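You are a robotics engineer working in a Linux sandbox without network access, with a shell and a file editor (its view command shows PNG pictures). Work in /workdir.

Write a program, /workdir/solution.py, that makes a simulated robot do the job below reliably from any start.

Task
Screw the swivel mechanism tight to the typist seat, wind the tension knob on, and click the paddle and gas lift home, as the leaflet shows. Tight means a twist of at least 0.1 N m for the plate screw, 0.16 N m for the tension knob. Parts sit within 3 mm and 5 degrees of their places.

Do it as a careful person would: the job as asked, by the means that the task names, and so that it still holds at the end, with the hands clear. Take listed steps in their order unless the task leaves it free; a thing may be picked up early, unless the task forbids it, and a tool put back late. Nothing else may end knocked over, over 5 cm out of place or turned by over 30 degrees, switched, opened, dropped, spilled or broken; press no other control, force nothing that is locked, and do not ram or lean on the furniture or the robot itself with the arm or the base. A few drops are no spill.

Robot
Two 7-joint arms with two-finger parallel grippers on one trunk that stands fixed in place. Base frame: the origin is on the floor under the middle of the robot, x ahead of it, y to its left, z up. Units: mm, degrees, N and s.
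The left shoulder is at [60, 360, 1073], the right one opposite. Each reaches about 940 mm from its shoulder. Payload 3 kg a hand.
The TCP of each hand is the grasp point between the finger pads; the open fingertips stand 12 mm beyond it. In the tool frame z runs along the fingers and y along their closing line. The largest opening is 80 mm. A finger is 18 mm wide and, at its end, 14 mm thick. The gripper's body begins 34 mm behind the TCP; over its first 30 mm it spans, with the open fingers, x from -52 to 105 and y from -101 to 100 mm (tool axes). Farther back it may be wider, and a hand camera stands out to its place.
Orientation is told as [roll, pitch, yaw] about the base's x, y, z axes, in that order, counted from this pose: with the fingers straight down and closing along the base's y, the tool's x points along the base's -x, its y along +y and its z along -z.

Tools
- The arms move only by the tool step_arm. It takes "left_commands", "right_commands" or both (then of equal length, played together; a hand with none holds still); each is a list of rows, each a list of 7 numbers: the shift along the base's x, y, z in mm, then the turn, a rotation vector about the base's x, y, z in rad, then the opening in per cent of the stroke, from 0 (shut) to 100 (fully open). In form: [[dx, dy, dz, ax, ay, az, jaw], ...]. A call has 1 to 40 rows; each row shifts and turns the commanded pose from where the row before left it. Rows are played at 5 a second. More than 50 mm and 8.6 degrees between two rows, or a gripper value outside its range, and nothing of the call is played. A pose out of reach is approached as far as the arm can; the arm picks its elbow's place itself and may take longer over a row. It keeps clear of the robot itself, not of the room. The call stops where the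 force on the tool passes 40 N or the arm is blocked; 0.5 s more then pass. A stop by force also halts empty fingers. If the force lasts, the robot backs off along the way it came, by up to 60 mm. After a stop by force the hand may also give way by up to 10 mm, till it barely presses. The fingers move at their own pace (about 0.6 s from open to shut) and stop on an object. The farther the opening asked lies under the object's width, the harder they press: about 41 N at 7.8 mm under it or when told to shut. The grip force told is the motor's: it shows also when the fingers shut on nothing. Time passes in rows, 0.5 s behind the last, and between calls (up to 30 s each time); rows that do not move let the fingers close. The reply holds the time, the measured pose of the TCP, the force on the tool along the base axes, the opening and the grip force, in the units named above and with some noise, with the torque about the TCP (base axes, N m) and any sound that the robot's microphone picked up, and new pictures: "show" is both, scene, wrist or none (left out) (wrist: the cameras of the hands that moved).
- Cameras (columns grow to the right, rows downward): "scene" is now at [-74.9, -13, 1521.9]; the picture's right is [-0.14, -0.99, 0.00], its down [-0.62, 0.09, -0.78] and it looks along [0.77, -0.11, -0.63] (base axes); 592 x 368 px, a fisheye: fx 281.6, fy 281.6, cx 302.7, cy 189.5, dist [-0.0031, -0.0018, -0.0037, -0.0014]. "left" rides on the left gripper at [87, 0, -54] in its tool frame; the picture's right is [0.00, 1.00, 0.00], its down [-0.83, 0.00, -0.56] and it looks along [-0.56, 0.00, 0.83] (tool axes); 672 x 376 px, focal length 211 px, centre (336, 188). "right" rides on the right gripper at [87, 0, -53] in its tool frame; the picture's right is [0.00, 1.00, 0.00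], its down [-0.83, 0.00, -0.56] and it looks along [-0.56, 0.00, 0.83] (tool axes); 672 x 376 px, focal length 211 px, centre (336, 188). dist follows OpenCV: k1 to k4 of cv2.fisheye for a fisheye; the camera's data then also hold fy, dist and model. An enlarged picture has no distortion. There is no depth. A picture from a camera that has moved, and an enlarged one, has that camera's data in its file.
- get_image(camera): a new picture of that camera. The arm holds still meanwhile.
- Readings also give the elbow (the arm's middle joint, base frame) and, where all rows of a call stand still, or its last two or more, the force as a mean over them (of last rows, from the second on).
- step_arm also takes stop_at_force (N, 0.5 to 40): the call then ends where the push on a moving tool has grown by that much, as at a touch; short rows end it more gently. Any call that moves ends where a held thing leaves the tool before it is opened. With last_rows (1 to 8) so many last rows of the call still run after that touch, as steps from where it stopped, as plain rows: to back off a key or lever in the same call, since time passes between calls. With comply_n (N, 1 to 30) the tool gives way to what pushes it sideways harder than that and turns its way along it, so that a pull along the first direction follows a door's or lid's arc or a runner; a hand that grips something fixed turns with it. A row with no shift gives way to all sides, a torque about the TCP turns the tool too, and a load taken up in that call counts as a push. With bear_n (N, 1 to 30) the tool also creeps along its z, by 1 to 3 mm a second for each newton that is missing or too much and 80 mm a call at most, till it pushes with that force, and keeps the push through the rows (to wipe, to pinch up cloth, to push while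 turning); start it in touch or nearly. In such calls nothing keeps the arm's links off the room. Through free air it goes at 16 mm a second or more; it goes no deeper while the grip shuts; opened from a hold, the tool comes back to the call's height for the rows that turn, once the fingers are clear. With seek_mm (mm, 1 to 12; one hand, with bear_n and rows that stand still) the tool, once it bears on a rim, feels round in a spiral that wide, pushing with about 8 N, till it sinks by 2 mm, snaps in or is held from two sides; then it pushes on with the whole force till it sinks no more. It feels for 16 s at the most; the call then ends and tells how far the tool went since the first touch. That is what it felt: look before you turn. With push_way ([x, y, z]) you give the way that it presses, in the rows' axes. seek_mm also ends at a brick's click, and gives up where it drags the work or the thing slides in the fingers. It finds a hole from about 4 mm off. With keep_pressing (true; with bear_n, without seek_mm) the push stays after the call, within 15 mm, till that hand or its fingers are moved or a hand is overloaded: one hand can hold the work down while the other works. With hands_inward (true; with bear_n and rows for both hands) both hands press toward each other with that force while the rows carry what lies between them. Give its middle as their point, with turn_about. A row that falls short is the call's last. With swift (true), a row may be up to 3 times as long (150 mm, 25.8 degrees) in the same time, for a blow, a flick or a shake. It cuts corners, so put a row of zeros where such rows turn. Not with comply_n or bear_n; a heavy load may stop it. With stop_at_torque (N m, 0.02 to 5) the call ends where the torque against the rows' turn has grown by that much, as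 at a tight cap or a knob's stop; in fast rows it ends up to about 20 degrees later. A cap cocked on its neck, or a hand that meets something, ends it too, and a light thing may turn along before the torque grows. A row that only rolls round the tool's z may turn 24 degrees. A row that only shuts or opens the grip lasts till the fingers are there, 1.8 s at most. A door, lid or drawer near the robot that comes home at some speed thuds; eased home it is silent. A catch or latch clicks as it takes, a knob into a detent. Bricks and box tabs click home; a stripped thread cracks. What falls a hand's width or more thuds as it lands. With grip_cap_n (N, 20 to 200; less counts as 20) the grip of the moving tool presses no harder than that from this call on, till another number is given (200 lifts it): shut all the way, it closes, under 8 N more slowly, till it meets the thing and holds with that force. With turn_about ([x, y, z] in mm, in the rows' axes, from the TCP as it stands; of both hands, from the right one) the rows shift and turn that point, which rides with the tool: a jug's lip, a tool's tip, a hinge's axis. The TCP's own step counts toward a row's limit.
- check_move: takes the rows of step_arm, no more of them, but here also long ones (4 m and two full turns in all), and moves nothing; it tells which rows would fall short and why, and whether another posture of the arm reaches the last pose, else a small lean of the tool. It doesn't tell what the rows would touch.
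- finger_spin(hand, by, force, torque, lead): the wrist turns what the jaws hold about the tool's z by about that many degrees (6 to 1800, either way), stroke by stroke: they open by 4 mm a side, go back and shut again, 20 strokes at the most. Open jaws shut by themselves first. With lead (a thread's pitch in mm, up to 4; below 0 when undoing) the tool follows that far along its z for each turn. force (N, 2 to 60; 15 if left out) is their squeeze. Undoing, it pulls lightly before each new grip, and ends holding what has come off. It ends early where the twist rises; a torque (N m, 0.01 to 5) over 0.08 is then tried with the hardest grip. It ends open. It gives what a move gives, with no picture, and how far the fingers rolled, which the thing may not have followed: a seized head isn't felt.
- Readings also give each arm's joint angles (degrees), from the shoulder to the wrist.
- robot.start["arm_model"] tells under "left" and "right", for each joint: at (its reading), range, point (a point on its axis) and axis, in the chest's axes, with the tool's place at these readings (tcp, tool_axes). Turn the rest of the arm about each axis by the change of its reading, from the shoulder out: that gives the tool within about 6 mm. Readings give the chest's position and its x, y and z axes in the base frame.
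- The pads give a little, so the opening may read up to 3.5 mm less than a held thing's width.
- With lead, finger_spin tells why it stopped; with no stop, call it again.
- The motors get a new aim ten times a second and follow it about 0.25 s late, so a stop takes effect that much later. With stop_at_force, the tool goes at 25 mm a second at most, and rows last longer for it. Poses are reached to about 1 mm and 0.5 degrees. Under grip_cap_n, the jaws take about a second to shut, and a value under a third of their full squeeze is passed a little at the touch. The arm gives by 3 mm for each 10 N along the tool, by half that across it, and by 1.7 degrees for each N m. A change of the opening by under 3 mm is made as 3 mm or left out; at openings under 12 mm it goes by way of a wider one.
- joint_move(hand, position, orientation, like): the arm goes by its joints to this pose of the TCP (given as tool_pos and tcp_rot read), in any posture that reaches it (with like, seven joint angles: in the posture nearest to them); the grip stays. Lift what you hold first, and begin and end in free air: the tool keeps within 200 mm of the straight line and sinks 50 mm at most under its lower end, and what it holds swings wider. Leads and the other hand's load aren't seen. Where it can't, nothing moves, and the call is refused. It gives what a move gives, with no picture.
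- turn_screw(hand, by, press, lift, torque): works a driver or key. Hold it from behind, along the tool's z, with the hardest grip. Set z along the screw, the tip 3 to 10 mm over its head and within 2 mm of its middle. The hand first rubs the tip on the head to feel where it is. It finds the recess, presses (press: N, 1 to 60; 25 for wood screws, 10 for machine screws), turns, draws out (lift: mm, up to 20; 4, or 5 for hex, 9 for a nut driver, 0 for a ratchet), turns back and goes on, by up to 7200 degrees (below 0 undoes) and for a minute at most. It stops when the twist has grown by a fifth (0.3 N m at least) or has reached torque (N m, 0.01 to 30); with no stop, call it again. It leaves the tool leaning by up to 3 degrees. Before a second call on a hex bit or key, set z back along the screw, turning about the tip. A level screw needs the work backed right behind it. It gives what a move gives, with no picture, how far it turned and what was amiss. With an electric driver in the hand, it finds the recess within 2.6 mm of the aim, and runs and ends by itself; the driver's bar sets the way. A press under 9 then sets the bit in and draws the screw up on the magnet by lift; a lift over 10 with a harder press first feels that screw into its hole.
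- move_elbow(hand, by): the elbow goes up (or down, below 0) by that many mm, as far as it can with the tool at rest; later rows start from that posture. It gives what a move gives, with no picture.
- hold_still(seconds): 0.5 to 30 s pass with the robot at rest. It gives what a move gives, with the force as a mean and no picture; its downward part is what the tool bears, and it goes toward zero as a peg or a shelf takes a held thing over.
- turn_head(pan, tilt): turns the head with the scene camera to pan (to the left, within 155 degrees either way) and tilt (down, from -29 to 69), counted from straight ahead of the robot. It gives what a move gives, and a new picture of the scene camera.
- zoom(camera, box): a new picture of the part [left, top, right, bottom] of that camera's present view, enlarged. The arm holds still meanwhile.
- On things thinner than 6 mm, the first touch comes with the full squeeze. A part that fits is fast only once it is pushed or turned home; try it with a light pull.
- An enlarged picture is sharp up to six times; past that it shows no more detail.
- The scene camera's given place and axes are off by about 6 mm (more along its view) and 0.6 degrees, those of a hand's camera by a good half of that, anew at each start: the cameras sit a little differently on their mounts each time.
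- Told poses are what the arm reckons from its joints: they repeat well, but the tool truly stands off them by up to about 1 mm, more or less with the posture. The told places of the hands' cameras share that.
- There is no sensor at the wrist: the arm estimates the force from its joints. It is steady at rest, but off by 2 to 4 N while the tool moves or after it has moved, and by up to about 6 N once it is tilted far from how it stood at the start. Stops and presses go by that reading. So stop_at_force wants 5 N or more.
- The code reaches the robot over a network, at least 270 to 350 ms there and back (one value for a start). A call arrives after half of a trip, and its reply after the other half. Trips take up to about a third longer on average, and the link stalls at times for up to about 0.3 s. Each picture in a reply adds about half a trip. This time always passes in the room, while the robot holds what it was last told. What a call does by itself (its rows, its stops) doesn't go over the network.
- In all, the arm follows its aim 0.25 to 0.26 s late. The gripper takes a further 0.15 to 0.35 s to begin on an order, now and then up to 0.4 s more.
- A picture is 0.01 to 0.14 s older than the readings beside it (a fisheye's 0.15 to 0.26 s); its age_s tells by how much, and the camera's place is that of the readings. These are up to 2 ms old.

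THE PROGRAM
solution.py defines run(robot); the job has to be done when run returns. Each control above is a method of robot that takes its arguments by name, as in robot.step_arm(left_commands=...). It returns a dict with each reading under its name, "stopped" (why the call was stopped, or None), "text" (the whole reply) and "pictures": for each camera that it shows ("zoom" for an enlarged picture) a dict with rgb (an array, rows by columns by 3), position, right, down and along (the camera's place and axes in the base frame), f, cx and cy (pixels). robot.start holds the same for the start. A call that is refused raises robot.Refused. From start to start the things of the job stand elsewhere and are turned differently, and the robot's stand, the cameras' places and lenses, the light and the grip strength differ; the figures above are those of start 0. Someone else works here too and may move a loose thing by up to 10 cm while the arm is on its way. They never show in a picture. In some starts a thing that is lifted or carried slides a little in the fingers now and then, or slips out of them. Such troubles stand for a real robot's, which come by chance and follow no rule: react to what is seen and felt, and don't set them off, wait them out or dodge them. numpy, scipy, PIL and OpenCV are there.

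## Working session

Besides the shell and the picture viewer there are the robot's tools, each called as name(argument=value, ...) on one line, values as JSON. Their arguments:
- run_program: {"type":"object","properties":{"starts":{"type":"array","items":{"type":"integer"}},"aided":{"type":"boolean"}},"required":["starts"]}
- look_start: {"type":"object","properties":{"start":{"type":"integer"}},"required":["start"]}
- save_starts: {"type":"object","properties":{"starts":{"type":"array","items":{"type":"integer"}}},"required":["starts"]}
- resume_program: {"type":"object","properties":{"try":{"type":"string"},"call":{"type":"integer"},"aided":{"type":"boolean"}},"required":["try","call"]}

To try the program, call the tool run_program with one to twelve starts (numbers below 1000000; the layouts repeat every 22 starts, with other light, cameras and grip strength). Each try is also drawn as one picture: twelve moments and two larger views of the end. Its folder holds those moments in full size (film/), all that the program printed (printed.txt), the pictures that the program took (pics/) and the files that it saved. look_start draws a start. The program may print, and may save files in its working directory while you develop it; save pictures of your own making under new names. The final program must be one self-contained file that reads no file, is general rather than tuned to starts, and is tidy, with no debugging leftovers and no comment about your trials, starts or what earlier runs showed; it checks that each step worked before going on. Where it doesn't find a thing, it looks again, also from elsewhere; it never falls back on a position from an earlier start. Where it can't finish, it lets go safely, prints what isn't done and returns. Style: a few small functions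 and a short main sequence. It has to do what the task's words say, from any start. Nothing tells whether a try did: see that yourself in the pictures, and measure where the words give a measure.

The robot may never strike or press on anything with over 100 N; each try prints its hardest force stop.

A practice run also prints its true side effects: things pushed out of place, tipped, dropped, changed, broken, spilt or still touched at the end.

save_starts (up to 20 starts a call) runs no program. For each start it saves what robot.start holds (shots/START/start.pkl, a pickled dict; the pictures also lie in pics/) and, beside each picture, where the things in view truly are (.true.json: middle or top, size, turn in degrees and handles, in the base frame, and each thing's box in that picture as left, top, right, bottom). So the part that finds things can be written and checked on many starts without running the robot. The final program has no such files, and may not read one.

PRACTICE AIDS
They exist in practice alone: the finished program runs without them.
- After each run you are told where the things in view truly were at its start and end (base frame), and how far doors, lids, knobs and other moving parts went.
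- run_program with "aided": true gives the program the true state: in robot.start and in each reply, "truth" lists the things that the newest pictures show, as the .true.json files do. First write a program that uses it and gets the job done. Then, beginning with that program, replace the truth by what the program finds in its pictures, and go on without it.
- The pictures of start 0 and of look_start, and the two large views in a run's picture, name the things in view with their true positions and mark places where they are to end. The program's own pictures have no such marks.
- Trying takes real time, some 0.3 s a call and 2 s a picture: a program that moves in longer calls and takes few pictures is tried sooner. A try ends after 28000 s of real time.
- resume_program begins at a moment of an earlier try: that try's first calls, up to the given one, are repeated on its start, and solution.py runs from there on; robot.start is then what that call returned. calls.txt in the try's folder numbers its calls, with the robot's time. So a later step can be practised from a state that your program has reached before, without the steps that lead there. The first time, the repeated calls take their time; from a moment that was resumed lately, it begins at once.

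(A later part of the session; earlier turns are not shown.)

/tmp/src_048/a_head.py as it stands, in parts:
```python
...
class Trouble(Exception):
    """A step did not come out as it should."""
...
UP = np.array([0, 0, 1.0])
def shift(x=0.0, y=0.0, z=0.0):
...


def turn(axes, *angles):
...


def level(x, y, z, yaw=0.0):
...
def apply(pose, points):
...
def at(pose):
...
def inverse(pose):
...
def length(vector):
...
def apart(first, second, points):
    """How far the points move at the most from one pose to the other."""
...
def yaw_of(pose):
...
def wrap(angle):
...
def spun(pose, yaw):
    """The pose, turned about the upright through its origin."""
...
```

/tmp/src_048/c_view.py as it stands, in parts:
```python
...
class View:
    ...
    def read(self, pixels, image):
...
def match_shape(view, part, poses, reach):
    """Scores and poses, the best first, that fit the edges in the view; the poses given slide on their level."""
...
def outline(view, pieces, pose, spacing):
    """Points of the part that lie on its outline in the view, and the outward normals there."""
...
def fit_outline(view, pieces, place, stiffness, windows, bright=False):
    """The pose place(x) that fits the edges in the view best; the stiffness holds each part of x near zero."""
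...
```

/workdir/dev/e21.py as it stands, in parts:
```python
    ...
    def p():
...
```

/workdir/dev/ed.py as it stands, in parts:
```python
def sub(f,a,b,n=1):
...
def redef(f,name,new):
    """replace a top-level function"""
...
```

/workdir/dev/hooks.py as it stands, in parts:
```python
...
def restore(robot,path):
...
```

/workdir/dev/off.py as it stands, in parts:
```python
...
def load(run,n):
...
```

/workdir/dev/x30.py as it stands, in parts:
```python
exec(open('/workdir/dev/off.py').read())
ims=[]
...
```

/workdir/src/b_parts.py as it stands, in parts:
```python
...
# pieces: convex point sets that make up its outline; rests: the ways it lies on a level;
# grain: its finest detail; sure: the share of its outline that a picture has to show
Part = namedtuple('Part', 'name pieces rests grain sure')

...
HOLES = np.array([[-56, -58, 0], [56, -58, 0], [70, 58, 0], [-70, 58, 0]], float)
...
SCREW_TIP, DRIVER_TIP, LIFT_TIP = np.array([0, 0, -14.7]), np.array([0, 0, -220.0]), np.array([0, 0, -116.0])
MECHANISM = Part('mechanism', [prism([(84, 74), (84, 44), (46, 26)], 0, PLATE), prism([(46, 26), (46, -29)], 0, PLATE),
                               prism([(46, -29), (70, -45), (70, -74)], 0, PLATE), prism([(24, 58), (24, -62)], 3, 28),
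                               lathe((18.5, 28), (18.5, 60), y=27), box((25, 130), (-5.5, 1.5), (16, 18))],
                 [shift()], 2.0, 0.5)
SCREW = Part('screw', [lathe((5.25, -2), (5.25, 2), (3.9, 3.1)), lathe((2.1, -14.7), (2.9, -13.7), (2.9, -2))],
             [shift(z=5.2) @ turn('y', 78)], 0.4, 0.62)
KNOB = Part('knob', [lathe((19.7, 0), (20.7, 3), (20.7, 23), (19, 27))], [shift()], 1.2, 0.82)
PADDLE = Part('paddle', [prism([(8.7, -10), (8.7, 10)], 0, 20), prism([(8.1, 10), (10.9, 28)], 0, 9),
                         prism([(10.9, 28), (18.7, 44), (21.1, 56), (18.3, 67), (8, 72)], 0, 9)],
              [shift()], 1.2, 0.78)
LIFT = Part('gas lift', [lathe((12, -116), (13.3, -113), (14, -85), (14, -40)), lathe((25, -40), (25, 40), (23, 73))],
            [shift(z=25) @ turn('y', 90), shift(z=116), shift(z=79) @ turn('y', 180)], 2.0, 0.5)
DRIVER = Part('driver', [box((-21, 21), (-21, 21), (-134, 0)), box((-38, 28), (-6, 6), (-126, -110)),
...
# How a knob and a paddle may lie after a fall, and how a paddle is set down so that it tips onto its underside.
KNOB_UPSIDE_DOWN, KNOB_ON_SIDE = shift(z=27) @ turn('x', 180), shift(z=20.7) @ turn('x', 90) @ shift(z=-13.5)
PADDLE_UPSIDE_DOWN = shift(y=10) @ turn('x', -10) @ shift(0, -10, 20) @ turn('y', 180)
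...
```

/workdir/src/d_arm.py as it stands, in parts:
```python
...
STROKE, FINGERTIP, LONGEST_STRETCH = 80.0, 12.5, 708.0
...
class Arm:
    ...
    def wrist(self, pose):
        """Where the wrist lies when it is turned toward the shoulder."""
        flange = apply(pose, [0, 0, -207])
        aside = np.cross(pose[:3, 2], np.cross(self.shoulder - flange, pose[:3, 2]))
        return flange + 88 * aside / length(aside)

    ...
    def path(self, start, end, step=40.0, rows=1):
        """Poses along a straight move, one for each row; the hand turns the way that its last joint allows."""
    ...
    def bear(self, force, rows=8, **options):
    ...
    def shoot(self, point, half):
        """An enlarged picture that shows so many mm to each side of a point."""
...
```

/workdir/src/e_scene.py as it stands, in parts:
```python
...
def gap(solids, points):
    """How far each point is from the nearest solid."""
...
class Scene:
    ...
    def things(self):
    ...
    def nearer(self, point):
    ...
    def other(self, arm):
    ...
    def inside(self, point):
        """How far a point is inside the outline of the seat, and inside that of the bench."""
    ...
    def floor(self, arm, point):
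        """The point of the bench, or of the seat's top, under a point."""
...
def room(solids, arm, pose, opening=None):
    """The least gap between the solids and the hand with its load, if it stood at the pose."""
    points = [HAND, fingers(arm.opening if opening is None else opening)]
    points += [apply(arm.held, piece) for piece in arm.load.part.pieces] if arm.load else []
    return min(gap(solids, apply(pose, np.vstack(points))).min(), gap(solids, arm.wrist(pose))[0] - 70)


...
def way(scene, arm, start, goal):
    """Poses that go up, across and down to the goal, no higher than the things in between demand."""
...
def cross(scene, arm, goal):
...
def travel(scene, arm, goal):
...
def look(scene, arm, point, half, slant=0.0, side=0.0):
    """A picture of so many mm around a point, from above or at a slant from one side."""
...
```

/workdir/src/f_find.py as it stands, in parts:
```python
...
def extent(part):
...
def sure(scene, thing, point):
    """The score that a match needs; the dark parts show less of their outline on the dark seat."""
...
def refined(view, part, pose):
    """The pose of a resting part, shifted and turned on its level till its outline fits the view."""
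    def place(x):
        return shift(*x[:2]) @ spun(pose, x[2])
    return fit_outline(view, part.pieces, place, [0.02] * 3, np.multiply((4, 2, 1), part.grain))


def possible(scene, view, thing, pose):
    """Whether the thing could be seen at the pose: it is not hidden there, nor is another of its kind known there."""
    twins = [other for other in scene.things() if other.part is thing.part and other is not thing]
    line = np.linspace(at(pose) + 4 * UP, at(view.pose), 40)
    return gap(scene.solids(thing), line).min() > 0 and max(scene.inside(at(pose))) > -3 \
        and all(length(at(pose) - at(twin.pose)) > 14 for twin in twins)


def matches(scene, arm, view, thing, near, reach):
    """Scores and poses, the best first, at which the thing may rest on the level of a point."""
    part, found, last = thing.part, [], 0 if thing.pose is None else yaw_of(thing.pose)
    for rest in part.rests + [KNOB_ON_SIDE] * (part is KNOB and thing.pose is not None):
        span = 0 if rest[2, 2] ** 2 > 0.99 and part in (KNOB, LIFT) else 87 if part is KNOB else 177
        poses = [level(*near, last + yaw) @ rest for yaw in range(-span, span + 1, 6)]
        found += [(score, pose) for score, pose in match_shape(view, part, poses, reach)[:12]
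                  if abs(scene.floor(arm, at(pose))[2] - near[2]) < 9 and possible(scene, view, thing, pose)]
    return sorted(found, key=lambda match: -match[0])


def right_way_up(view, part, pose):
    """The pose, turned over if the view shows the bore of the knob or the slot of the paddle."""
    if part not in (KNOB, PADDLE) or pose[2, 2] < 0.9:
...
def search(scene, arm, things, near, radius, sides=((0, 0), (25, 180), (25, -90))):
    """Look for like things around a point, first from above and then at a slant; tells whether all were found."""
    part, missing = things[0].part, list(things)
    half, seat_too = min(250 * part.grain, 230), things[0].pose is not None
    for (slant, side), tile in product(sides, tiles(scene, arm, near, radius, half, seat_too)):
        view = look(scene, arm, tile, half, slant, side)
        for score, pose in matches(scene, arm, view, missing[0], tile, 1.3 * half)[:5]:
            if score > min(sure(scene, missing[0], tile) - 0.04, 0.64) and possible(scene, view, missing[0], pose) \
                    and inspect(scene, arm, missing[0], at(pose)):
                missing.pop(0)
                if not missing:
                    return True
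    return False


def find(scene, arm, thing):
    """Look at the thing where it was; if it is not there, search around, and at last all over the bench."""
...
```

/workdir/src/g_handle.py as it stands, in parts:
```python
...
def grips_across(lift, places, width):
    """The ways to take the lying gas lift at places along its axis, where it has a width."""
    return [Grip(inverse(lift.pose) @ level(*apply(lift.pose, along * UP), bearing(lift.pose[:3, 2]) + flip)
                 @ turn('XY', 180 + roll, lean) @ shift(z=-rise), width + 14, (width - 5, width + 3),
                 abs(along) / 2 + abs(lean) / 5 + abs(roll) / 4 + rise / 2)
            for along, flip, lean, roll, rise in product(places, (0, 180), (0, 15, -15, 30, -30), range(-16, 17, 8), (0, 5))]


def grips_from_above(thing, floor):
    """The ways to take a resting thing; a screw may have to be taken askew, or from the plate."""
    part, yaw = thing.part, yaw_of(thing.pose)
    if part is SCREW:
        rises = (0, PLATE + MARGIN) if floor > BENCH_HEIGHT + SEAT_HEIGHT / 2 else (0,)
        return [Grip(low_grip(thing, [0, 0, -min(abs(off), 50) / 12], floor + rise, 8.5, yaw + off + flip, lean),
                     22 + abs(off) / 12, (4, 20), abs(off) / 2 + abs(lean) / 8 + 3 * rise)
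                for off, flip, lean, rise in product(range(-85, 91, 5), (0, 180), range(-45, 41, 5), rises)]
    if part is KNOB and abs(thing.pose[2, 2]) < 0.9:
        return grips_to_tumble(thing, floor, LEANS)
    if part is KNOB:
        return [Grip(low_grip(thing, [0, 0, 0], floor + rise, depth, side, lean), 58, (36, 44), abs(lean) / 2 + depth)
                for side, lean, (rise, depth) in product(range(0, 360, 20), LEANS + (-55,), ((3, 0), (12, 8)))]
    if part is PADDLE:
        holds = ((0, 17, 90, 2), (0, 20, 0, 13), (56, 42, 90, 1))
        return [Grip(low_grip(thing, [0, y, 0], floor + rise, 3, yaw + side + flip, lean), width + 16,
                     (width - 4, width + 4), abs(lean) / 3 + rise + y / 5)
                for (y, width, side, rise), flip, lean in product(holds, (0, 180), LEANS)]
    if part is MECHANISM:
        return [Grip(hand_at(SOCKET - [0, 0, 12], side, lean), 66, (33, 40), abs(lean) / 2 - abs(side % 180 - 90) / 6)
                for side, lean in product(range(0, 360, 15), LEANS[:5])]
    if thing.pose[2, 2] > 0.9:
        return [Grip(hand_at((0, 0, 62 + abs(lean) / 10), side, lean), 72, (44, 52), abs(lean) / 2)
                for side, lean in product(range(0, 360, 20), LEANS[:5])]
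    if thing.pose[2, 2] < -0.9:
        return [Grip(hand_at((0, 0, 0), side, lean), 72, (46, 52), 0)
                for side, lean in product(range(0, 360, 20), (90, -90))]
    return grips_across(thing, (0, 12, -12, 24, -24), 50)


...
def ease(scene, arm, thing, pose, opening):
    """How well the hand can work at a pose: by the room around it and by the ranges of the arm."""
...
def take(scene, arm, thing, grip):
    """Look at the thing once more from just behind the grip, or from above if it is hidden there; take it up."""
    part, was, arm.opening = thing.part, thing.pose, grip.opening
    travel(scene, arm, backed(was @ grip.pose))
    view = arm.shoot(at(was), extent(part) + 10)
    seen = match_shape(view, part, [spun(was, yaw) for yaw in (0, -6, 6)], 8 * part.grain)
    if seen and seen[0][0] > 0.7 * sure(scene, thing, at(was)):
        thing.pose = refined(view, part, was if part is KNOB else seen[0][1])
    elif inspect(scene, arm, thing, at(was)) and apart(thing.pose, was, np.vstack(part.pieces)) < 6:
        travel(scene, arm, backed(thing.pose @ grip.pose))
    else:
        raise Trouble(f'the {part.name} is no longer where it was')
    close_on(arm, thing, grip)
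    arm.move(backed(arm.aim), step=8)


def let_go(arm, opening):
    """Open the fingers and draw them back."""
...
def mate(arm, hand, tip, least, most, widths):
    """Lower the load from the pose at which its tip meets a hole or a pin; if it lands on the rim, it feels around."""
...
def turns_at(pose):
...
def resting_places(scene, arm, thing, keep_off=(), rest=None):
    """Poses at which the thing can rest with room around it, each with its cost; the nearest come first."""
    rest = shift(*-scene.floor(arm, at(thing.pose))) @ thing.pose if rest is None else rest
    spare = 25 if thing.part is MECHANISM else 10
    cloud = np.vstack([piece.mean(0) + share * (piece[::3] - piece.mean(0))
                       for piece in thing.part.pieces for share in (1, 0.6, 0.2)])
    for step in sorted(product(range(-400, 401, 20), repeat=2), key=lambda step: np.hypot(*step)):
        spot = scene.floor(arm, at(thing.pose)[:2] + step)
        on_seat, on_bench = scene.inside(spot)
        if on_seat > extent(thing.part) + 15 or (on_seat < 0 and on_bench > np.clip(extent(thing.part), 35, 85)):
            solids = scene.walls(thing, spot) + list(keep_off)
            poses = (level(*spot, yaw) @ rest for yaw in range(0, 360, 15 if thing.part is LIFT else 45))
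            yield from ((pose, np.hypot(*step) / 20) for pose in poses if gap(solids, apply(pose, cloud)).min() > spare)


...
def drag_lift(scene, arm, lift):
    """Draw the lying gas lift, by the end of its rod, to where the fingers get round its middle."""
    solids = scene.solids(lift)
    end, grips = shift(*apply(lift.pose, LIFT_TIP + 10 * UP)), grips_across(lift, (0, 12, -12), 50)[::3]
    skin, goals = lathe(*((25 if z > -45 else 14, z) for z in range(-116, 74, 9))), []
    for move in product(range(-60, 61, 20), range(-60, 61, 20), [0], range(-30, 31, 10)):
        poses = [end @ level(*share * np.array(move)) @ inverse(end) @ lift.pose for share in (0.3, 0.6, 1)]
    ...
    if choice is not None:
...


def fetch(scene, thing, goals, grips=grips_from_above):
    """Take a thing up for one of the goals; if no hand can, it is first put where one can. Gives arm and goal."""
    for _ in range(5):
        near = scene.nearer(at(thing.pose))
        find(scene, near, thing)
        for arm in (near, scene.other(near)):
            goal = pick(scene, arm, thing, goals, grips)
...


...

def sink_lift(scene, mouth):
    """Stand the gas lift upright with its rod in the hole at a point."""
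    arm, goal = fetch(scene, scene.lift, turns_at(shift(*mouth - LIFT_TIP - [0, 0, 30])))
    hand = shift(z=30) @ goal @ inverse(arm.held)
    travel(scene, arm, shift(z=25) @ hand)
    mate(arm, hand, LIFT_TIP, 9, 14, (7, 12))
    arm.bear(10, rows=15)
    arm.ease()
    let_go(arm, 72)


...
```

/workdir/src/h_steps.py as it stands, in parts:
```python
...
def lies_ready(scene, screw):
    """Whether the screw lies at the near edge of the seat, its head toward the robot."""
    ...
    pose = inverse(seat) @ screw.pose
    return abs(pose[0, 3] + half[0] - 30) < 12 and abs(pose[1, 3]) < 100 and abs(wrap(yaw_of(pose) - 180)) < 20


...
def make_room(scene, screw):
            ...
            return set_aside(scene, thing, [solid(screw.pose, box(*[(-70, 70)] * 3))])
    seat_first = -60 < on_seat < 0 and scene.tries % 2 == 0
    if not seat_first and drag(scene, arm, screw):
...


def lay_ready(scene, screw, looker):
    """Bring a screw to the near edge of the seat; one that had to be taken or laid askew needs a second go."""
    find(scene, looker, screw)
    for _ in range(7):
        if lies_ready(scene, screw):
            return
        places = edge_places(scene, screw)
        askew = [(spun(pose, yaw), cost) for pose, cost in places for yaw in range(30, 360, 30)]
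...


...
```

View /workdir/my/a.png

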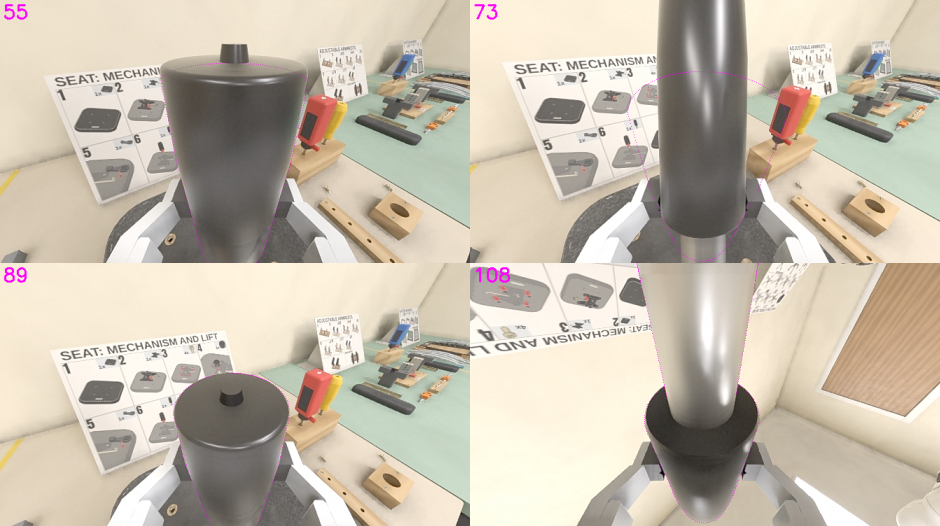

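```bash
cd /workdir && grep -h -A3 "mate gas lift" runs/048_start*/printed.txt | grep -v "^--" | cut -c1-130 | head -40; cat > /tmp/e.py <<'E'
import sys; sys.path.insert(0,'/workdir/dev')
from ed import *
B='src/b_parts.py'
sub(B,'''# grain: its finest detail; sure: the share of its outline that a picture has to show
Part = namedtuple('Part', 'name pieces rests grain sure')''','''# grain: its finest detail; sure: the share of its outline that a picture has to show;
# faint: the share that is worth a second look, on the bench and on the dark seat
Part = namedtuple('Part', 'name pieces rests grain sure faint', defaults=[None])''')
sub(B,"[shift()], 2.0, 0.5)\nSCREW","[shift()], 2.0, 0.5, (0.46, 0.3))\nSCREW")
sub(B,"turn('y', 78)], 0.4, 0.62)","turn('y', 78), shift(z=3.1) @ turn('y', 180)], 0.4, 0.62, (0.56, 0.56))")
sub(B,"(19, 27))], [shift()], 1.2, 0.82)","(19, 27))],\n            [shift(), shift(z=20.7) @ turn('x', 90) @ shift(z=-13.5)], 0.6, 0.72, (0.6, 0.36))")
sub(B,"[shift()], 1.2, 0.78)","[shift()], 1.2, 0.78, (0.62, 0.5))")
sub(B,"turn('y', 180)], 2.0, 0.5)","turn('y', 180)], 2.0, 0.5, (0.46, 0.3))")
sub(B,"KNOB_UPSIDE_DOWN, KNOB_ON_SIDE = shift(z=27) @ turn('x', 180), shift(z=20.7) @ turn('x', 90) @ shift(z=-13.5)","KNOB_UPSIDE_DOWN, KNOB_ON_SIDE = shift(z=27) @ turn('x', 180), KNOB.rests[1]")
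sub('src/d_arm.py','708.0','714.0')
sub('src/e_scene.py','''    return min(gap(solids, apply(pose, np.vstack(points))).min(), gap(solids, arm.wrist(pose))[0] - 70)''',
'''    wrist = arm.wrist(pose)
    hinge = np.cross(pose[:3, 2], wrist - at(pose)) / WRIST_ASIDE
    forearm = [wrist, wrist - 110 * hinge[2] * hinge]
    return min(gap(solids, apply(pose, np.vstack(points))).min(), gap(solids, forearm).min() - 70)''')
sub('src/d_arm.py','STROKE, FINGERTIP, LONGEST_STRETCH = 80.0, 12.5, 714.0','STROKE, FINGERTIP, WRIST_ASIDE, LONGEST_STRETCH = 80.0, 12.5, 88.0, 714.0')
sub('src/d_arm.py','flange + 88 * aside','flange + WRIST_ASIDE * aside')
F='src/f_find.py'
redef(F,'sure','''
def cloud(part):
    """Points on and inside a part."""
    return np.vstack([piece.mean(0) + share * (piece[::3] - piece.mean(0))
                      for piece in part.pieces for share in (1, 0.6, 0.2)])


def faint(scene, thing, point):
    return thing.part.faint[int(scene.inside(point)[0] > 0)]


def spins(part, pose, span):
    """The pose, turned on its level by up to so much either way, unless that makes no difference to its outline."""
    if part in (KNOB, LIFT, SCREW) and abs(pose[2, 2]) > 0.99:
        return [pose]
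    return [spun(pose, yaw) for yaw in range(-span, span + 1, 6)]
''')
sub(F,'''    return fit_outline(view, part.pieces, place, [0.02] * 3,''','''    stiffness = [0.02, 0.02, 0.02 if len(spins(part, pose, 6)) > 1 else 9]
    return fit_outline(view, part.pieces, place, stiffness,''')
redef(F,'possible','''
def possible(scene, view, thing, pose):
    """Whether the thing could be seen at the pose: it is not hidden there, nor is the place taken."""
    taken = [at(other.pose) for other in scene.things() if other.part is thing.part and other is not thing]
    if thing.part is SCREW and pose[2, 2] < -0.9:
        taken += list(apply(scene.seat, HOLES))
    solids, line = scene.solids(thing), np.linspace(at(pose) + 4 * UP, at(view.pose), 40)
    return gap(solids, line).min() > 0 and np.mean(gap(solids, apply(pose, cloud(thing.part))) < -2) < 0.08 \\
        and max(scene.inside(at(pose))) > -3 and all(length(at(pose) - point) > 14 for point in taken)
''')
redef(F,'matches','''
def matches(scene, arm, view, thing, near, reach):
    """Scores and poses, the best first, at which the thing may rest on the level of a point.

    Before it has been handled, only the gas lift may rest in more than one way.
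    """
    part, found, last = thing.part, [], 0 if thing.pose is None else yaw_of(thing.pose)
    for rest in part.rests[:1] if thing.pose is None and part is not LIFT else part.rests:
        poses = spins(part, level(*near, last) @ rest, 87 if part is KNOB else 177)
        found += [(score, pose) for score, pose in match_shape(view, part, poses, reach)[:20]
                  if abs(scene.floor(arm, at(pose))[2] - near[2]) < 9 and possible(scene, view, thing, pose)]
    return sorted(found, key=lambda match: -match[0])
''')
redef(F,'inspect','''
def glances(scene, arm, thing, near, angles):
    """Look closely at a point, from the least hidden angles first; gives the best score and pose in each view."""
    part, reach, others = thing.part, 15 + extent(thing.part) / 4, scene.solids(thing)

    def hidden(angle):
        line = near + np.outer(np.arange(15, 200, 5), apply(turn('yz', *angle), UP))
        return angle[0] / 6 - min(gap(others, line).min(), 9)
    for angle in sorted(angles, key=hidden):
        view = look(scene, arm, near, reach + extent(part), *angle)
        found = matches(scene, arm, view, thing, near, reach)
        yield (found[0][0], right_way_up(view, part, refined(view, part, found[0][1]))) if found else (0, None)


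def inspect(scene, arm, thing, point, looks=1):
    """Look whether the thing rests at a point, and note its pose if so.

    A faint match counts where the thing was before, or where a view from the side agrees.
    """
    near, sides = scene.floor(arm, point), range(0, 360, 45)
    middle, least = cloud(thing.part).mean(0), faint(scene, thing, near)

    def witnesses():
        yield thing.pose
        yield next(other if score > least else None for score, other in glances(scene, arm, thing, near, product([33], sides)))
    for score, pose in islice(glances(scene, arm, thing, near, [(0, 0), *product((17, 33), sides)]), looks):
        if score > thing.part.sure or score > least and any(
                other is not None and apart(other, pose, [middle]) < 2 + extent(thing.part) / 15 for other in witnesses()):
            thing.pose = pose
            return True
    return False
''')
sub(F,'''[:5]:
            if score > min(sure(scene, missing[0], tile) - 0.04, 0.64) and possible''','''[:6]:
            if score > faint(scene, missing[0], tile) and possible''')
G='src/g_handle.py'
sub(G,'''    seen = match_shape(view, part, [spun(was, yaw) for yaw in (0, -6, 6)], 8 * part.grain)
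    if seen and seen[0][0] > 0.7 * sure(scene, thing, at(was)):
        thing.pose = refined(view, part, was if part is KNOB else seen[0][1])
''','''    seen = match_shape(view, part, spins(part, was, 6), min(extent(part) / 4, 16))
    if seen and seen[0][0] > 0.77 * faint(scene, thing, at(was)):
        thing.pose = refined(view, part, seen[0][1])
''')
sub(G,'''    spare = 25 if thing.part is MECHANISM else 10
    cloud = np.vstack([piece.mean(0) + share * (piece[::3] - piece.mean(0))
                       for piece in thing.part.pieces for share in (1, 0.6, 0.2)])
''','''    spare, points = 25 if thing.part is MECHANISM else 10, cloud(thing.part)
''')
sub(G,'apply(pose, cloud)).min() > spare','apply(pose, points)).min() > spare')
sub(G,'''    for _ in range(5):
        near = scene.nearer(at(thing.pose))
        find(scene, near, thing)
        if thing.pose[2, 2] > 0.9:''','''    for _ in range(7):
        near = scene.nearer(at(thing.pose))
        find(scene, near, thing)
        if thing.pose[2, 2] > 0.9:''')
sub(G,"abs(along) / 2 + abs(lean) / 5","abs(along - 6) / 2 + abs(lean) / 5")
sub(G,"grips_across(thing, (0, 12, -12, 24, -24), 50)","grips_across(thing, (6, -4, 16, 26), 50)")
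sub(G,"grips_across(lift, (0, 12, -12), 50)","grips_across(lift, (6, -4, 16), 50)")
redef(G,'sink_lift','''
def check_hold(arm):
    """See how the gas lift has turned and slid between the fingers that hold it across."""
    hand, held = arm.pose, arm.held

    def place(x):
        return hand @ shift(z=x[2]) @ turn('y', x[0]) @ held @ shift(z=x[1])
    seen = fit_outline(arm.shoot(at(hand), 400), LIFT.pieces, place, [0.02, 0.1, 0.1], (6, 6, 3, 3, 1.5, 1))
    if apart(seen, hand @ held, [(0, 0, 0)]) > 16:
        raise Trouble('the gas lift sits askew in the fingers')
    arm.held = inverse(hand) @ seen


def sink_lift(scene, mouth):
    """Stand the gas lift upright with its rod in the hole at a point."""
    arm, goal = fetch(scene, scene.lift, turns_at(shift(*mouth - LIFT_TIP - 30 * UP)))
    travel(scene, arm, shift(z=55) @ goal @ inverse(arm.held))
    if abs(arm.held[2, 2]) < 0.7:
        check_hold(arm)
    mate(arm, shift(z=30) @ goal @ inverse(arm.held), LIFT_TIP, 12, 18, (7, 12))
    arm.bear(10, rows=15)
    arm.ease()
    let_go(arm, 72)
''')
H='src/h_steps.py'
sub(H,"abs(wrap(yaw_of(pose) - 180)) < 20","pose[0, 2] < -0.92")
sub(H,'''    find(scene, looker, screw)
    for _ in range(7):
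        if lies_ready(scene, screw):
            return
''','''    find(scene, looker, screw)
    for _ in range(9):
        if lies_ready(scene, screw):
            return
''')
sub(G,'''    if part is SCREW:
        rises''','''    if part is SCREW and thing.pose[2, 2] < -0.9:
        return []
    if part is SCREW:
        rises''')
sub(H,"seat_first = -60 < on_seat < 0 and","seat_first = grips and -60 < on_seat < 0 and")
sub(G,'''"""The ways to take a resting thing; a screw may have to be taken askew, or from the plate."""''','''"""The ways to take a resting thing; a screw may have to be taken askew or from the plate, but has to lie."""''')
E
python3 /tmp/e.py; grep -n "sure(" src/*.py
```

```text
  mate gas lift # 637 [ -4.4 -12.2   3. ]
TROUBLE # 637 mate < mate < sink_lift < fit_lift
fit_lift: the gas lift did not go into its place
 RECOVERED # 646
  mate gas lift # 670 [ 4.1 -9.5  6.2]
TROUBLE # 670 mate < mate < sink_lift < fit_lift
fit_lift: the gas lift did not go into its place
 RECOVERED # 679
  mate gas lift # 701 [  3.1 -11.4   4.7]
TROUBLE # 701 mate < mate < sink_lift < fit_lift
fit_lift: the gas lift did not go into its place
 RECOVERED # 712
  mate gas lift # 742 [ -9.3  -2.2 -57.4]
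   bear sink_lift 10 [647.    7.4 912.4] [0.1 1.9 3. ]
 sunk [646.9   7.6 912.6] [([704.0, 11.0, 864.0], -24.0, 124)]
   feel touch_top # 750 False [ 0.2  0.7 -0.7] [0.7 0.4 0.3]
  mate gas lift # 664 [  0.1   0.1 -13.8]
   bear sink_lift 10 [678.4  32.7 935. ] [1.  1.8 5.2]
 sunk [678.7  32.5 936.3] [([678.0, 33.0, 924.0], 150.0, 0)]
   feel touch_top # 672 True [-0.7 -1.6 27.1] [1.3 1.1 1.7]
  mate gas lift # 676 [  1.4  -0.5 -15.2]
   bear sink_lift 10 [687.4  71.8 956. ] [-0.3  2.7  3.4]
 sunk [687.   71.6 944.1] [([686.0, 71.0, 924.0], 159.0, 0)]
   feel touch_top # 684 True [ 0.5  0.5 19.3] [ 1.5 -0.6 -2. ]
  mate gas lift # 605 [  0.2  -1.1 -15.6]
   bear sink_lift 10 [677.   14.7 948.4] [-4.5 -0.5  2.7]
 sunk [677.   14.6 948.4] [([676.0, 14.0, 924.0], 158.0, 0)]
   feel touch_top # 613 True [ 0.5 -1.  14.9] [-0.7  0.8  1.5]
  mate gas lift # 171 [  0.6  -0.1 -13.9]
   bear sink_lift 10 [ 613.2 -230.7  857.7] [-1.9  4.3  3.8]
 sunk [ 615.5 -234.5  857.9] [([615.0, -235.0, 841.0], 107.0, 0)]
 inspect 179 knob True [855.4 352.8 740.1] y37.9 [([855.0, 354.0, 754.0], -141.0, 0)]
  mate gas lift # 598 [  0.3   1.5 -14. ]
   bear sink_lift 10 [ 675.  -134.1  919.1] [-4.   5.   1.9]
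 sunk [ 675.3 -134.7  945.5] [([699.0, -165.0, 872.0], -62.0, 131)]
   feel touch_top # 606 False [-0.5  0.2 -1.1] [0.4 1.7 1.4]
  mate gas lift # 640 [  0.7   0.2 -15.1]
   bear sink_lift 10 [ 675.9 -136.8  943. ] [-0.6  4.2  3.1]
 sunk [ 675.5 -136.9  943. ] [([675.0, -137.0, 924.0], 147.0, 0)]
   feel touch_top # 647 True [ 0.5  0.3 20.5] [-0.7  0.6  0.7]
```

```bash
cd /workdir && cat > /tmp/e.py <<'E'
import sys; sys.path.insert(0,'/workdir/dev')
from ed import *
F='src/f_find.py'
redef(F,'possible','''
def possible(scene, view, thing, pose):
    """Whether the thing could be seen at the pose: it is not hidden there, nor is the place taken."""
    taken = [at(other.pose) for other in scene.things() if other.part is thing.part and other is not thing]
    clear = list(np.linspace(at(pose) + 4 * UP, at(view.pose), 40))
    if thing.part is SCREW and pose[2, 2] < -0.9:
        taken += list(apply(scene.seat, HOLES))
    if thing.part is LIFT:
        clear += list(apply(pose, [-20 * UP, 20 * UP, 50 * UP]) - 13 * UP)
    return gap(scene.solids(thing), clear).min() > 0 and max(scene.inside(at(pose))) > -3 \\
        and all(length(at(pose) - point) > 14 for point in taken)
''')
sub('src/g_handle.py','''    mate(arm, shift(z=30) @ goal @ inverse(arm.held), LIFT_TIP, 12, 18, (7, 12))
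    arm.bear(10, rows=15)
    arm.ease()
''','''    hand = shift(z=30) @ goal @ inverse(arm.held)
    mate(arm, hand, LIFT_TIP, 12, 18, (7, 12))
    arm.bear(10, rows=15)
    arm.ease()
    if hand[2, 3] - arm.pose[2, 3] > 48:
        raise Trouble('the gas lift went down beside its hole')
''')
E
python3 /tmp/e.py; cat > dev/x31.py <<'E'
# regression of matches() on the stored survey pictures
exec(open('/workdir/dev/fake.py').read())
import re
for k in sys.argv[1:]:
    run=f'048_start{k}'; scene=restore(None,f'/workdir/runs/{run}/ck_survey.pkl'); out=[]
    for l in open(f'/workdir/runs/{run}/printed.txt'):
        if l.startswith('CHECKPOINT'): break
        m=re.match(r' inspect (\d+) (.*) True \[ *(\S+) +(\S+) +(\S+) *\]',l)
        if m:
            v=load(run,int(m[1])); p=np.array([float(m[i]) for i in (3,4,5)]); arm=getattr(scene,v.e['side'])
            t=min((t for t in scene.things() if t.part.name==m[2]),key=lambda t:length(at(t.pose)-p))
            M=matches(scene,arm,v,t,np.array(v.e['point']),15+extent(t.part)/4)
            q=right_way_up(v,t.part,refined(v,t.part,M[0][1])); other=[s for s,x in M if abs(x[2,2]-M[0][1][2,2])>.1]
            out.append(f"{m[2][:3]} {M[0][0]:.2f}/{max(other,default=0):.2f} {apart(q,t.pose,[[0,0,0]]):.1f}{'' if abs(q[2,2]-t.pose[2,2])<.1 else ' REST!'}")
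    print(k,' | '.join(out),flush=True)
E
(python3 dev/x31.py 22 23 24 25 26 27 & python3 dev/x31.py 28 29 30 31 32 33; wait)
python3 - <<'E'
exec(open('/workdir/dev/fake.py').read())
scene=restore(None,f'/workdir/runs/048_start29/ck_survey.pkl'); s=min(scene.screws,key=lambda t:length(at(t.pose)-[677,-403,745]))
for n in (75,121,125,131,137):
    v=load('049_start29',n); print(n,[(round(float(c),2),at(p).round().tolist(),round(p[2,2],1)) for c,p in matches(scene,scene.right,v,s,np.array(v.e['point']),30)[:2]])
scene.lift.pose=None
for n in (22,24): v=load('049_start29',n); print(n,[(round(float(c),2),at(p).round().tolist(),round(p[2,2],1)) for c,p in matches(scene,scene.right,v,scene.lift,np.array(v.e['point']),300 if n==22 else 44)[:4]])
E
```

```text
28 mec 0.75/0.00 0.1 | pad 0.93/0.00 0.0 | kno 0.82/0.52 0.7 | gas 0.70/0.34 1.9 | scr 0.84/0.36 0.0 | scr 0.85/0.45 0.0 | scr 0.90/0.52 0.0 | scr 0.86/0.41 0.0
22 mec 0.70/0.00 0.0 | pad 0.91/0.00 0.1 | kno 0.83/0.54 0.6 | gas 0.60/0.23 0.3 | scr 0.85/0.37 0.0 | scr 0.86/0.45 0.1 | scr 0.90/0.67 0.1 | scr 0.88/0.45 0.1
29 mec 0.70/0.00 0.0 | pad 0.93/0.00 0.1 | kno 0.84/0.53 0.8 | gas 0.72/0.31 3.5 REST! | scr 0.84/0.55 0.0 | scr 0.90/0.70 0.0 | scr 0.88/0.65 0.2 | scr 0.84/0.43 0.0
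23 mec 0.76/0.00 0.0 | pad 0.92/0.00 0.2 | kno 0.81/0.56 0.7 | gas 0.65/0.22 2.9 | scr 0.86/0.35 0.0 | scr 0.84/0.38 0.2 | scr 0.90/0.50 0.0 | scr 0.87/0.39 0.0
30 mec 0.72/0.00 0.0 | pad 0.92/0.00 0.2 | kno 0.82/0.59 0.6 | gas 0.69/0.34 5.4 REST! | scr 0.83/0.37 0.0 | scr 0.88/0.41 0.1 | scr 0.90/0.42 0.5 | scr 0.82/0.52 0.1
24 mec 0.79/0.00 0.1 | pad 0.93/0.00 0.2 | kno 0.81/0.55 0.7 | gas 0.71/0.33 11.1 | scr 0.90/0.47 0.0 | scr 0.87/0.43 0.3 | scr 0.86/0.41 0.0 | scr 0.88/0.46 0.1
31 mec 0.73/0.00 0.0 | pad 0.91/0.00 0.1 | kno 0.79/0.53 0.8 | gas 0.69/0.33 1.0 | scr 0.87/0.44 0.0 | scr 0.90/0.48 0.0 | scr 0.84/0.58 0.1 | scr 0.83/0.59 0.1
25 mec 0.71/0.00 0.0 | pad 0.93/0.00 0.1 | kno 0.83/0.57 0.7 | gas 0.59/0.36 0.1 | scr 0.83/0.55 0.1 | scr 0.86/0.43 0.0 | scr 0.85/0.56 0.2 | scr 0.89/0.52 0.1
32 mec 0.64/0.00 0.1 | pad 0.92/0.00 0.1 | kno 0.81/0.52 0.7 | gas 0.73/0.39 0.1 | scr 0.90/0.47 0.2 | scr 0.89/0.47 0.0 | scr 0.84/0.48 0.0 | scr 0.87/0.50 0.2
26 mec 0.69/0.00 0.1 | pad 0.93/0.00 0.0 | kno 0.81/0.55 0.7 | gas 0.65/0.33 1.5 | scr 0.89/0.65 0.0 | scr 0.90/0.48 0.1 | scr 0.84/0.41 0.0 | scr 0.89/0.49 0.1
33 mec 0.75/0.00 0.0 | pad 0.93/0.00 0.1 | kno 0.80/0.55 0.6 | gas 0.68/0.40 7.0 REST! | scr 0.87/0.57 0.2 | scr 0.88/0.49 0.0 | scr 0.91/0.60 0.1 | scr 0.84/0.44 0.0
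27 mec 0.72/0.00 0.1 | pad 0.93/0.00 0.1 | kno 0.83/0.56 0.8 | gas 0.72/0.37 2.1 | scr 0.85/0.52 0.0 | scr 0.85/0.55 0.0 | scr 0.90/0.60 0.0 | scr 0.76/0.52 0.1
75 [(0.63, [689.0, -404.0, 743.0], np.float64(-1.0)), (0.52, [691.0, -403.0, 745.0], np.float64(0.2))]
121 [(0.75, [688.0, -401.0, 743.0], np.float64(-1.0)), (0.45, [687.0, -402.0, 745.0], np.float64(0.2))]
125 [(0.73, [689.0, -400.0, 743.0], np.float64(-1.0)), (0.48, [687.0, -402.0, 745.0], np.float64(0.2))]
131 [(0.73, [688.0, -401.0, 743.0], np.float64(-1.0)), (0.47, [687.0, -401.0, 745.0], np.float64(0.2))]
137 [(0.74, [689.0, -400.0, 743.0], np.float64(-1.0)), (0.43, [686.0, -402.0, 745.0], np.float64(0.2))]
22 [(0.65, [551.0, -467.0, 765.0], np.float64(0.0)), (0.59, [619.0, -451.0, 856.0], np.float64(1.0)), (0.52, [547.0, -249.0, 765.0], np.float64(0.0)), (0.51, [829.0, -525.0, 765.0], np.float64(0.0))]
24 [(0.33, [682.0, -372.0, 765.0], np.float64(0.0)), (0.3, [640.0, -370.0, 765.0], np.float64(0.0)), (0.24, [706.0, -368.0, 819.0], np.float64(-1.0)), (0.2, [688.0, -376.0, 856.0], np.float64(1.0))]
```

```bash
cd /workdir && ls && wc -l src/*.py && cat dev/build.sh && cat dev/full.py && cat dev/hooks.py
```

```text
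__pycache__
dev
my
pics
runs
shots
solution.py
src
start0
  106 src/a_head.py
   50 src/b_parts.py
  205 src/c_view.py
  174 src/d_arm.py
  184 src/e_scene.py
  277 src/f_find.py
  306 src/g_handle.py
  142 src/h_steps.py
  230 src/i_assemble.py
   95 src/j_finish.py
   59 src/k_main.py
 1828 total
#!/bin/bash
# dev/build.sh experiment.py  -> solution.py for practice; without argument the plain program
cd /workdir
if [ -z "$1" ]; then cat src/*.py > solution.py; else cat src/*.py dev/hooks.py "$@" > solution.py; fi
python3 -m py_compile solution.py



# ======== dev hooks
import pickle, os, sys, time, traceback
from PIL import Image
np.set_printoptions(precision=1, suppress=True, linewidth=220)
TRUE={}; SHOTS=[0]; VERBOSE=[1]
def say(*a):
    if VERBOSE[0]: print(*a,flush=True)
LIMIT=[3000]
class Enough(BaseException): pass
class Proxy:
    def __init__(s,robot,n=0): s.robot,s.n,s.start,s.Refused,s.truth=robot,n,robot.start,robot.Refused,[]
    def __getattr__(s,name):
        f=getattr(s.robot,name)
        def g(**k):
            s.n+=1; r=f(**k); s.last=r
            if r.get('clock',0)>LIMIT[0]: raise Enough
            if name in('zoom','get_image','turn_head'): s.truth=r.get('truth',[])
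            extra=' | '.join(l for l in r['text'].split('\n') if l.startswith(('heard','stopped','fingers','strokes','sank','seek','went')))
            if (r.get('stopped') and 'as much as was asked' not in r['stopped']) or 'heard' in extra or name in('finger_spin','joint_move') or 'seek_mm' in k: say(f'   #{s.n} {name} >',brief(r))
            return r
        return g
def brief(r):
    return ' | '.join(l for l in r['text'].split('\n') if not l.startswith(('left_','right_','chest','head','clock','left joints','right joints','stops so','truth')))[:330]
_shoot=Arm.shoot
def shoot(self,point,half):
    v=_shoot(self,point,half); v.truth=self.robot.truth; v.n=self.robot.n
    os.makedirs('v',exist_ok=True)
    pickle.dump(dict(rgb=v.rgb.astype(np.uint8),f=v.f,centre=v.centre,told=v.told,pose=v.pose,point=point,half=half,tcp=self.pose,held=self.held,width=self.width,side=self.side,bench=self.bench,truth=v.truth,by=[f.name for f in traceback.extract_stack()[-5:-1]]),open(f'v/{v.n:04d}.pkl','wb'))
    return v
Arm.shoot=shoot
def draw(view,name,pieces=None,pose=None,marks=()):
    im=view.rgb.astype(np.uint8).copy()
    if pieces is not None:
        for u in view.project(apply(pose,outline(view,pieces,pose,5)[0])): cv2.circle(im,(int(u[0]),int(u[1])),0,(255,0,255),-1)
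    for m in marks:
        u=view.project(m); cv2.drawMarker(im,(int(u[0]),int(u[1])),(0,255,0),cv2.MARKER_CROSS,9)
    Image.fromarray(im).save(f'd{view.n:04d}_{name}.png')
def true(scene,name,near=None,cam=None):
    if cam: scene.robot.get_image(camera=cam)
    T=[t for t in scene.robot.truth if name in t['name']]
    if near is not None: T=sorted(T,key=lambda t:length(np.array(t['centre'])-near))[:1]
    return [(t['centre'],t.get('yaw'),t.get('tilt')) for t in T]
def pp(pose): return 'None' if pose is None else f'{at(pose)} y{yaw_of(pose):.1f}'
def show(a,tag=''):
    r=a.readings; h=a.side
    say(tag,'#',a.robot.n,r['clock'],r[h+'_tool_pos'],r[h+'_tcp_rot'],'F',r[h+'_contact_force'],'w',a.width,'q',[int(q) for q in r[h+'_joint angles']])
PARTS={p.name:p for p in (MECHANISM,SCREW,KNOB,PADDLE,LIFT,DRIVER)}
def allthings(scene): return [scene.mechanism,scene.knob,scene.paddle,scene.lift,scene.driver,*scene.screws]
def checkpoint(scene,name):
    T=allthings(scene)
    S=dict(n=scene.robot.n,scene={k:v for k,v in vars(scene).items() if isinstance(v,(np.ndarray,int,float,set))},things=[{k:v for k,v in vars(t).items() if k!='part'} for t in T],
           arms=[dict({k:v for k,v in vars(a).items() if k not in('robot','readings','load','sounds')},load=T.index(a.load) if a.load else None) for a in scene.arms],readings={k:v for k,v in scene.left.readings.items() if k not in('pictures','truth')})
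    pickle.dump(S,open(f'ck_{name}.pkl','wb')); say('CHECKPOINT',name,'call',S['n'],'clock',scene.left.readings['clock'])
def restore(robot,path):
    S=pickle.load(open(path,'rb')); p=Proxy(robot,S['n']); p.start=S['readings']; scene=Scene(p); vars(scene).update(S['scene']); T=allthings(scene)
    for t,d in zip(T,S['things']): vars(t).update(d)
    for a,d in zip(scene.arms,S['arms']): vars(a).update(d); a.load=None if d['load'] is None else T[d['load']]
    return scene
def wrapf(name,after):
    f=globals()[name]
    def g(*a,**k):
        r=f(*a,**k); after(r,*a,**k); return r
    globals()[name]=g
wrapf('overview',lambda r,s:say('overview',pp(s.seat),at(s.station)))
wrapf('calibrate',lambda r,s,a:say('calibrate',a.side,at(a.mount),Rotation.from_matrix(a.mount[:3,:3]).as_rotvec(degrees=True).round(2).tolist(),pp(s.seat),true(s,'seat')))
wrapf('find_driver',lambda r,s:say('driver',at(s.station),true(s,'electric')))
wrapf('matches',lambda r,s,a,v,t,near,reach:VERBOSE[0]>1 and say('  matches',v.n,t.part.name,near[:2].round(),[(round(float(c),2),*at(p)[:2].round().tolist()) for c,p in r[:3]]))
wrapf('carry',lambda r,s,a,t,g:say(' carried',r,a.side,t.part.name,'#',s.robot.n))
wrapf('inspect',lambda r,s,a,t,p,*k:say(' inspect',s.robot.n,t.part.name,r,pp(t.pose) if r else p,true(s,t.part.name,p)))
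wrapf('sink_lift',lambda r,s,m:say(' sunk',at(s.lift.pose),true(s,'lift',cam='right')))
wrapf('drag_lift',lambda r,s,a,t:say(" dragged",at(s.lift.pose),bearing(s.lift.pose[:3,2]),true(s,'lift',cam='right')))
wrapf('take',lambda r,s,a,t,g:(say(' take',a.side,t.part.name,pp(t.pose),'lean',a.split(a.pose)[0][:2].round(),'cost',round(g.cost,1),'w',a.width,'#',s.robot.n)))
wrapf('move_both',lambda r,s,*a,**k:r and say('  both',r,at(s.left.pose),s.left.force,at(s.right.pose),s.right.force))
wrapf('find_seat',lambda r,s,a:say('seat',a.side,pp(s.seat),true(s,'seat')))
wrapf('misfit',lambda r,s,a:say('  misfit',round(r,2),(at(s.mechanism.pose)-at(s.seat))[:2],round(yaw_of(s.mechanism.pose)-yaw_of(s.seat),2),true(s,'mechanism')))
wrapf('drive',lambda r,s,t,*a:say('  driven #',s.robot.n,t.fast,round(t.pose[2,3]-s.right.bench-58,1)))

def wrapm(name,after):
    f=getattr(Arm,name)
    def g(self,*a,**k):
        r=f(self,*a,**k); after(r,self,*a,**k); return r
    setattr(Arm,name,g)
def caller(): return traceback.extract_stack()[-4].name
wrapm('feel',lambda r,a,goal,**k:(VERBOSE[0]>1 or caller() not in ('close_on','put')) and say('   feel',caller(),'#',a.robot.n,r,at(a.pose)-at(goal),a.force))
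wrapm('bear',lambda r,a,f,**k:caller() not in ('ease','drive') and say('   bear',caller(),f,at(a.pose),a.force))
wrapf('head_in',lambda r,v,p,kn,st:say('   head',v.n,None if r is None else (at(inverse(p)@r),np.degrees((inverse(p)@r)[:2,2]))))
wrapf('shape_in',lambda r,v,part,p,reach:(part is BIT or (r is None and part.sure!=0.55) or reach==8) and say('   shape',part.name,v.n,None if r is None else r-at(p),[round(float(m[0]),2) for m in match_shape(v,part,[p],reach)[:2]]))
wrapf('touch_top',lambda r,s,t:say('  top',t.part.name,r[0].side,round(r[1],1),true(s,t.part.name,cam=r[0].side)))
wrapf('peer',lambda r,s,a,k:say('  peer',k,a.side,'#',s.robot.n,r[0],None if r[1] is None else (r[1]-apply(s.mechanism.pose,HOLES[k]))[:2],None if r[2] is None else (r[2]-r[1])[:2]))
_mate=mate
def mate(arm,hand,*a):
    try: _mate(arm,hand,*a)
    finally: say('  mate',arm.load.part.name,'#',arm.robot.n,at(arm.pose)-at(hand))
wrapf('recover',lambda r,s:say(' RECOVERED #',s.robot.n))
def logged(step):
    def g(scene):
        try: step(scene)
        except Exception as e:
            say('TROUBLE #',scene.robot.n,' < '.join(f.name for f in traceback.extract_tb(e.__traceback__)[::-1] if f.name!='g'))
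            if not isinstance(e,Trouble): traceback.print_exc()
            raise
        checkpoint(scene,step.__name__)
    g.__name__=step.__name__; return g
STEPS=[(w,logged(f)) for w,f in STEPS]
_run,_Scene=run,Scene
def guarded(robot):
    try: _run(robot)
    except Enough: say('DEV TIME LIMIT')
def run(robot): guarded(Proxy(robot))
def here(robot,*paths):
    for p in paths:
        S=pickle.load(open('/workdir/runs/'+p,'rb'))
        if abs(S['readings']['clock']-robot.start['clock'])<0.2: return p
def resume(robot,path,first=None):
    """go on after the checkpoint's step"""
    global Scene,STEPS
    scene=restore(robot,'/workdir/runs/'+path); names=[f.__name__ for _,f in STEPS]
    STEPS=STEPS[names.index(first) if first else names.index(path.split('ck_')[1][:-4])+1:]
    Scene=lambda r:scene
    guarded(robot)
```

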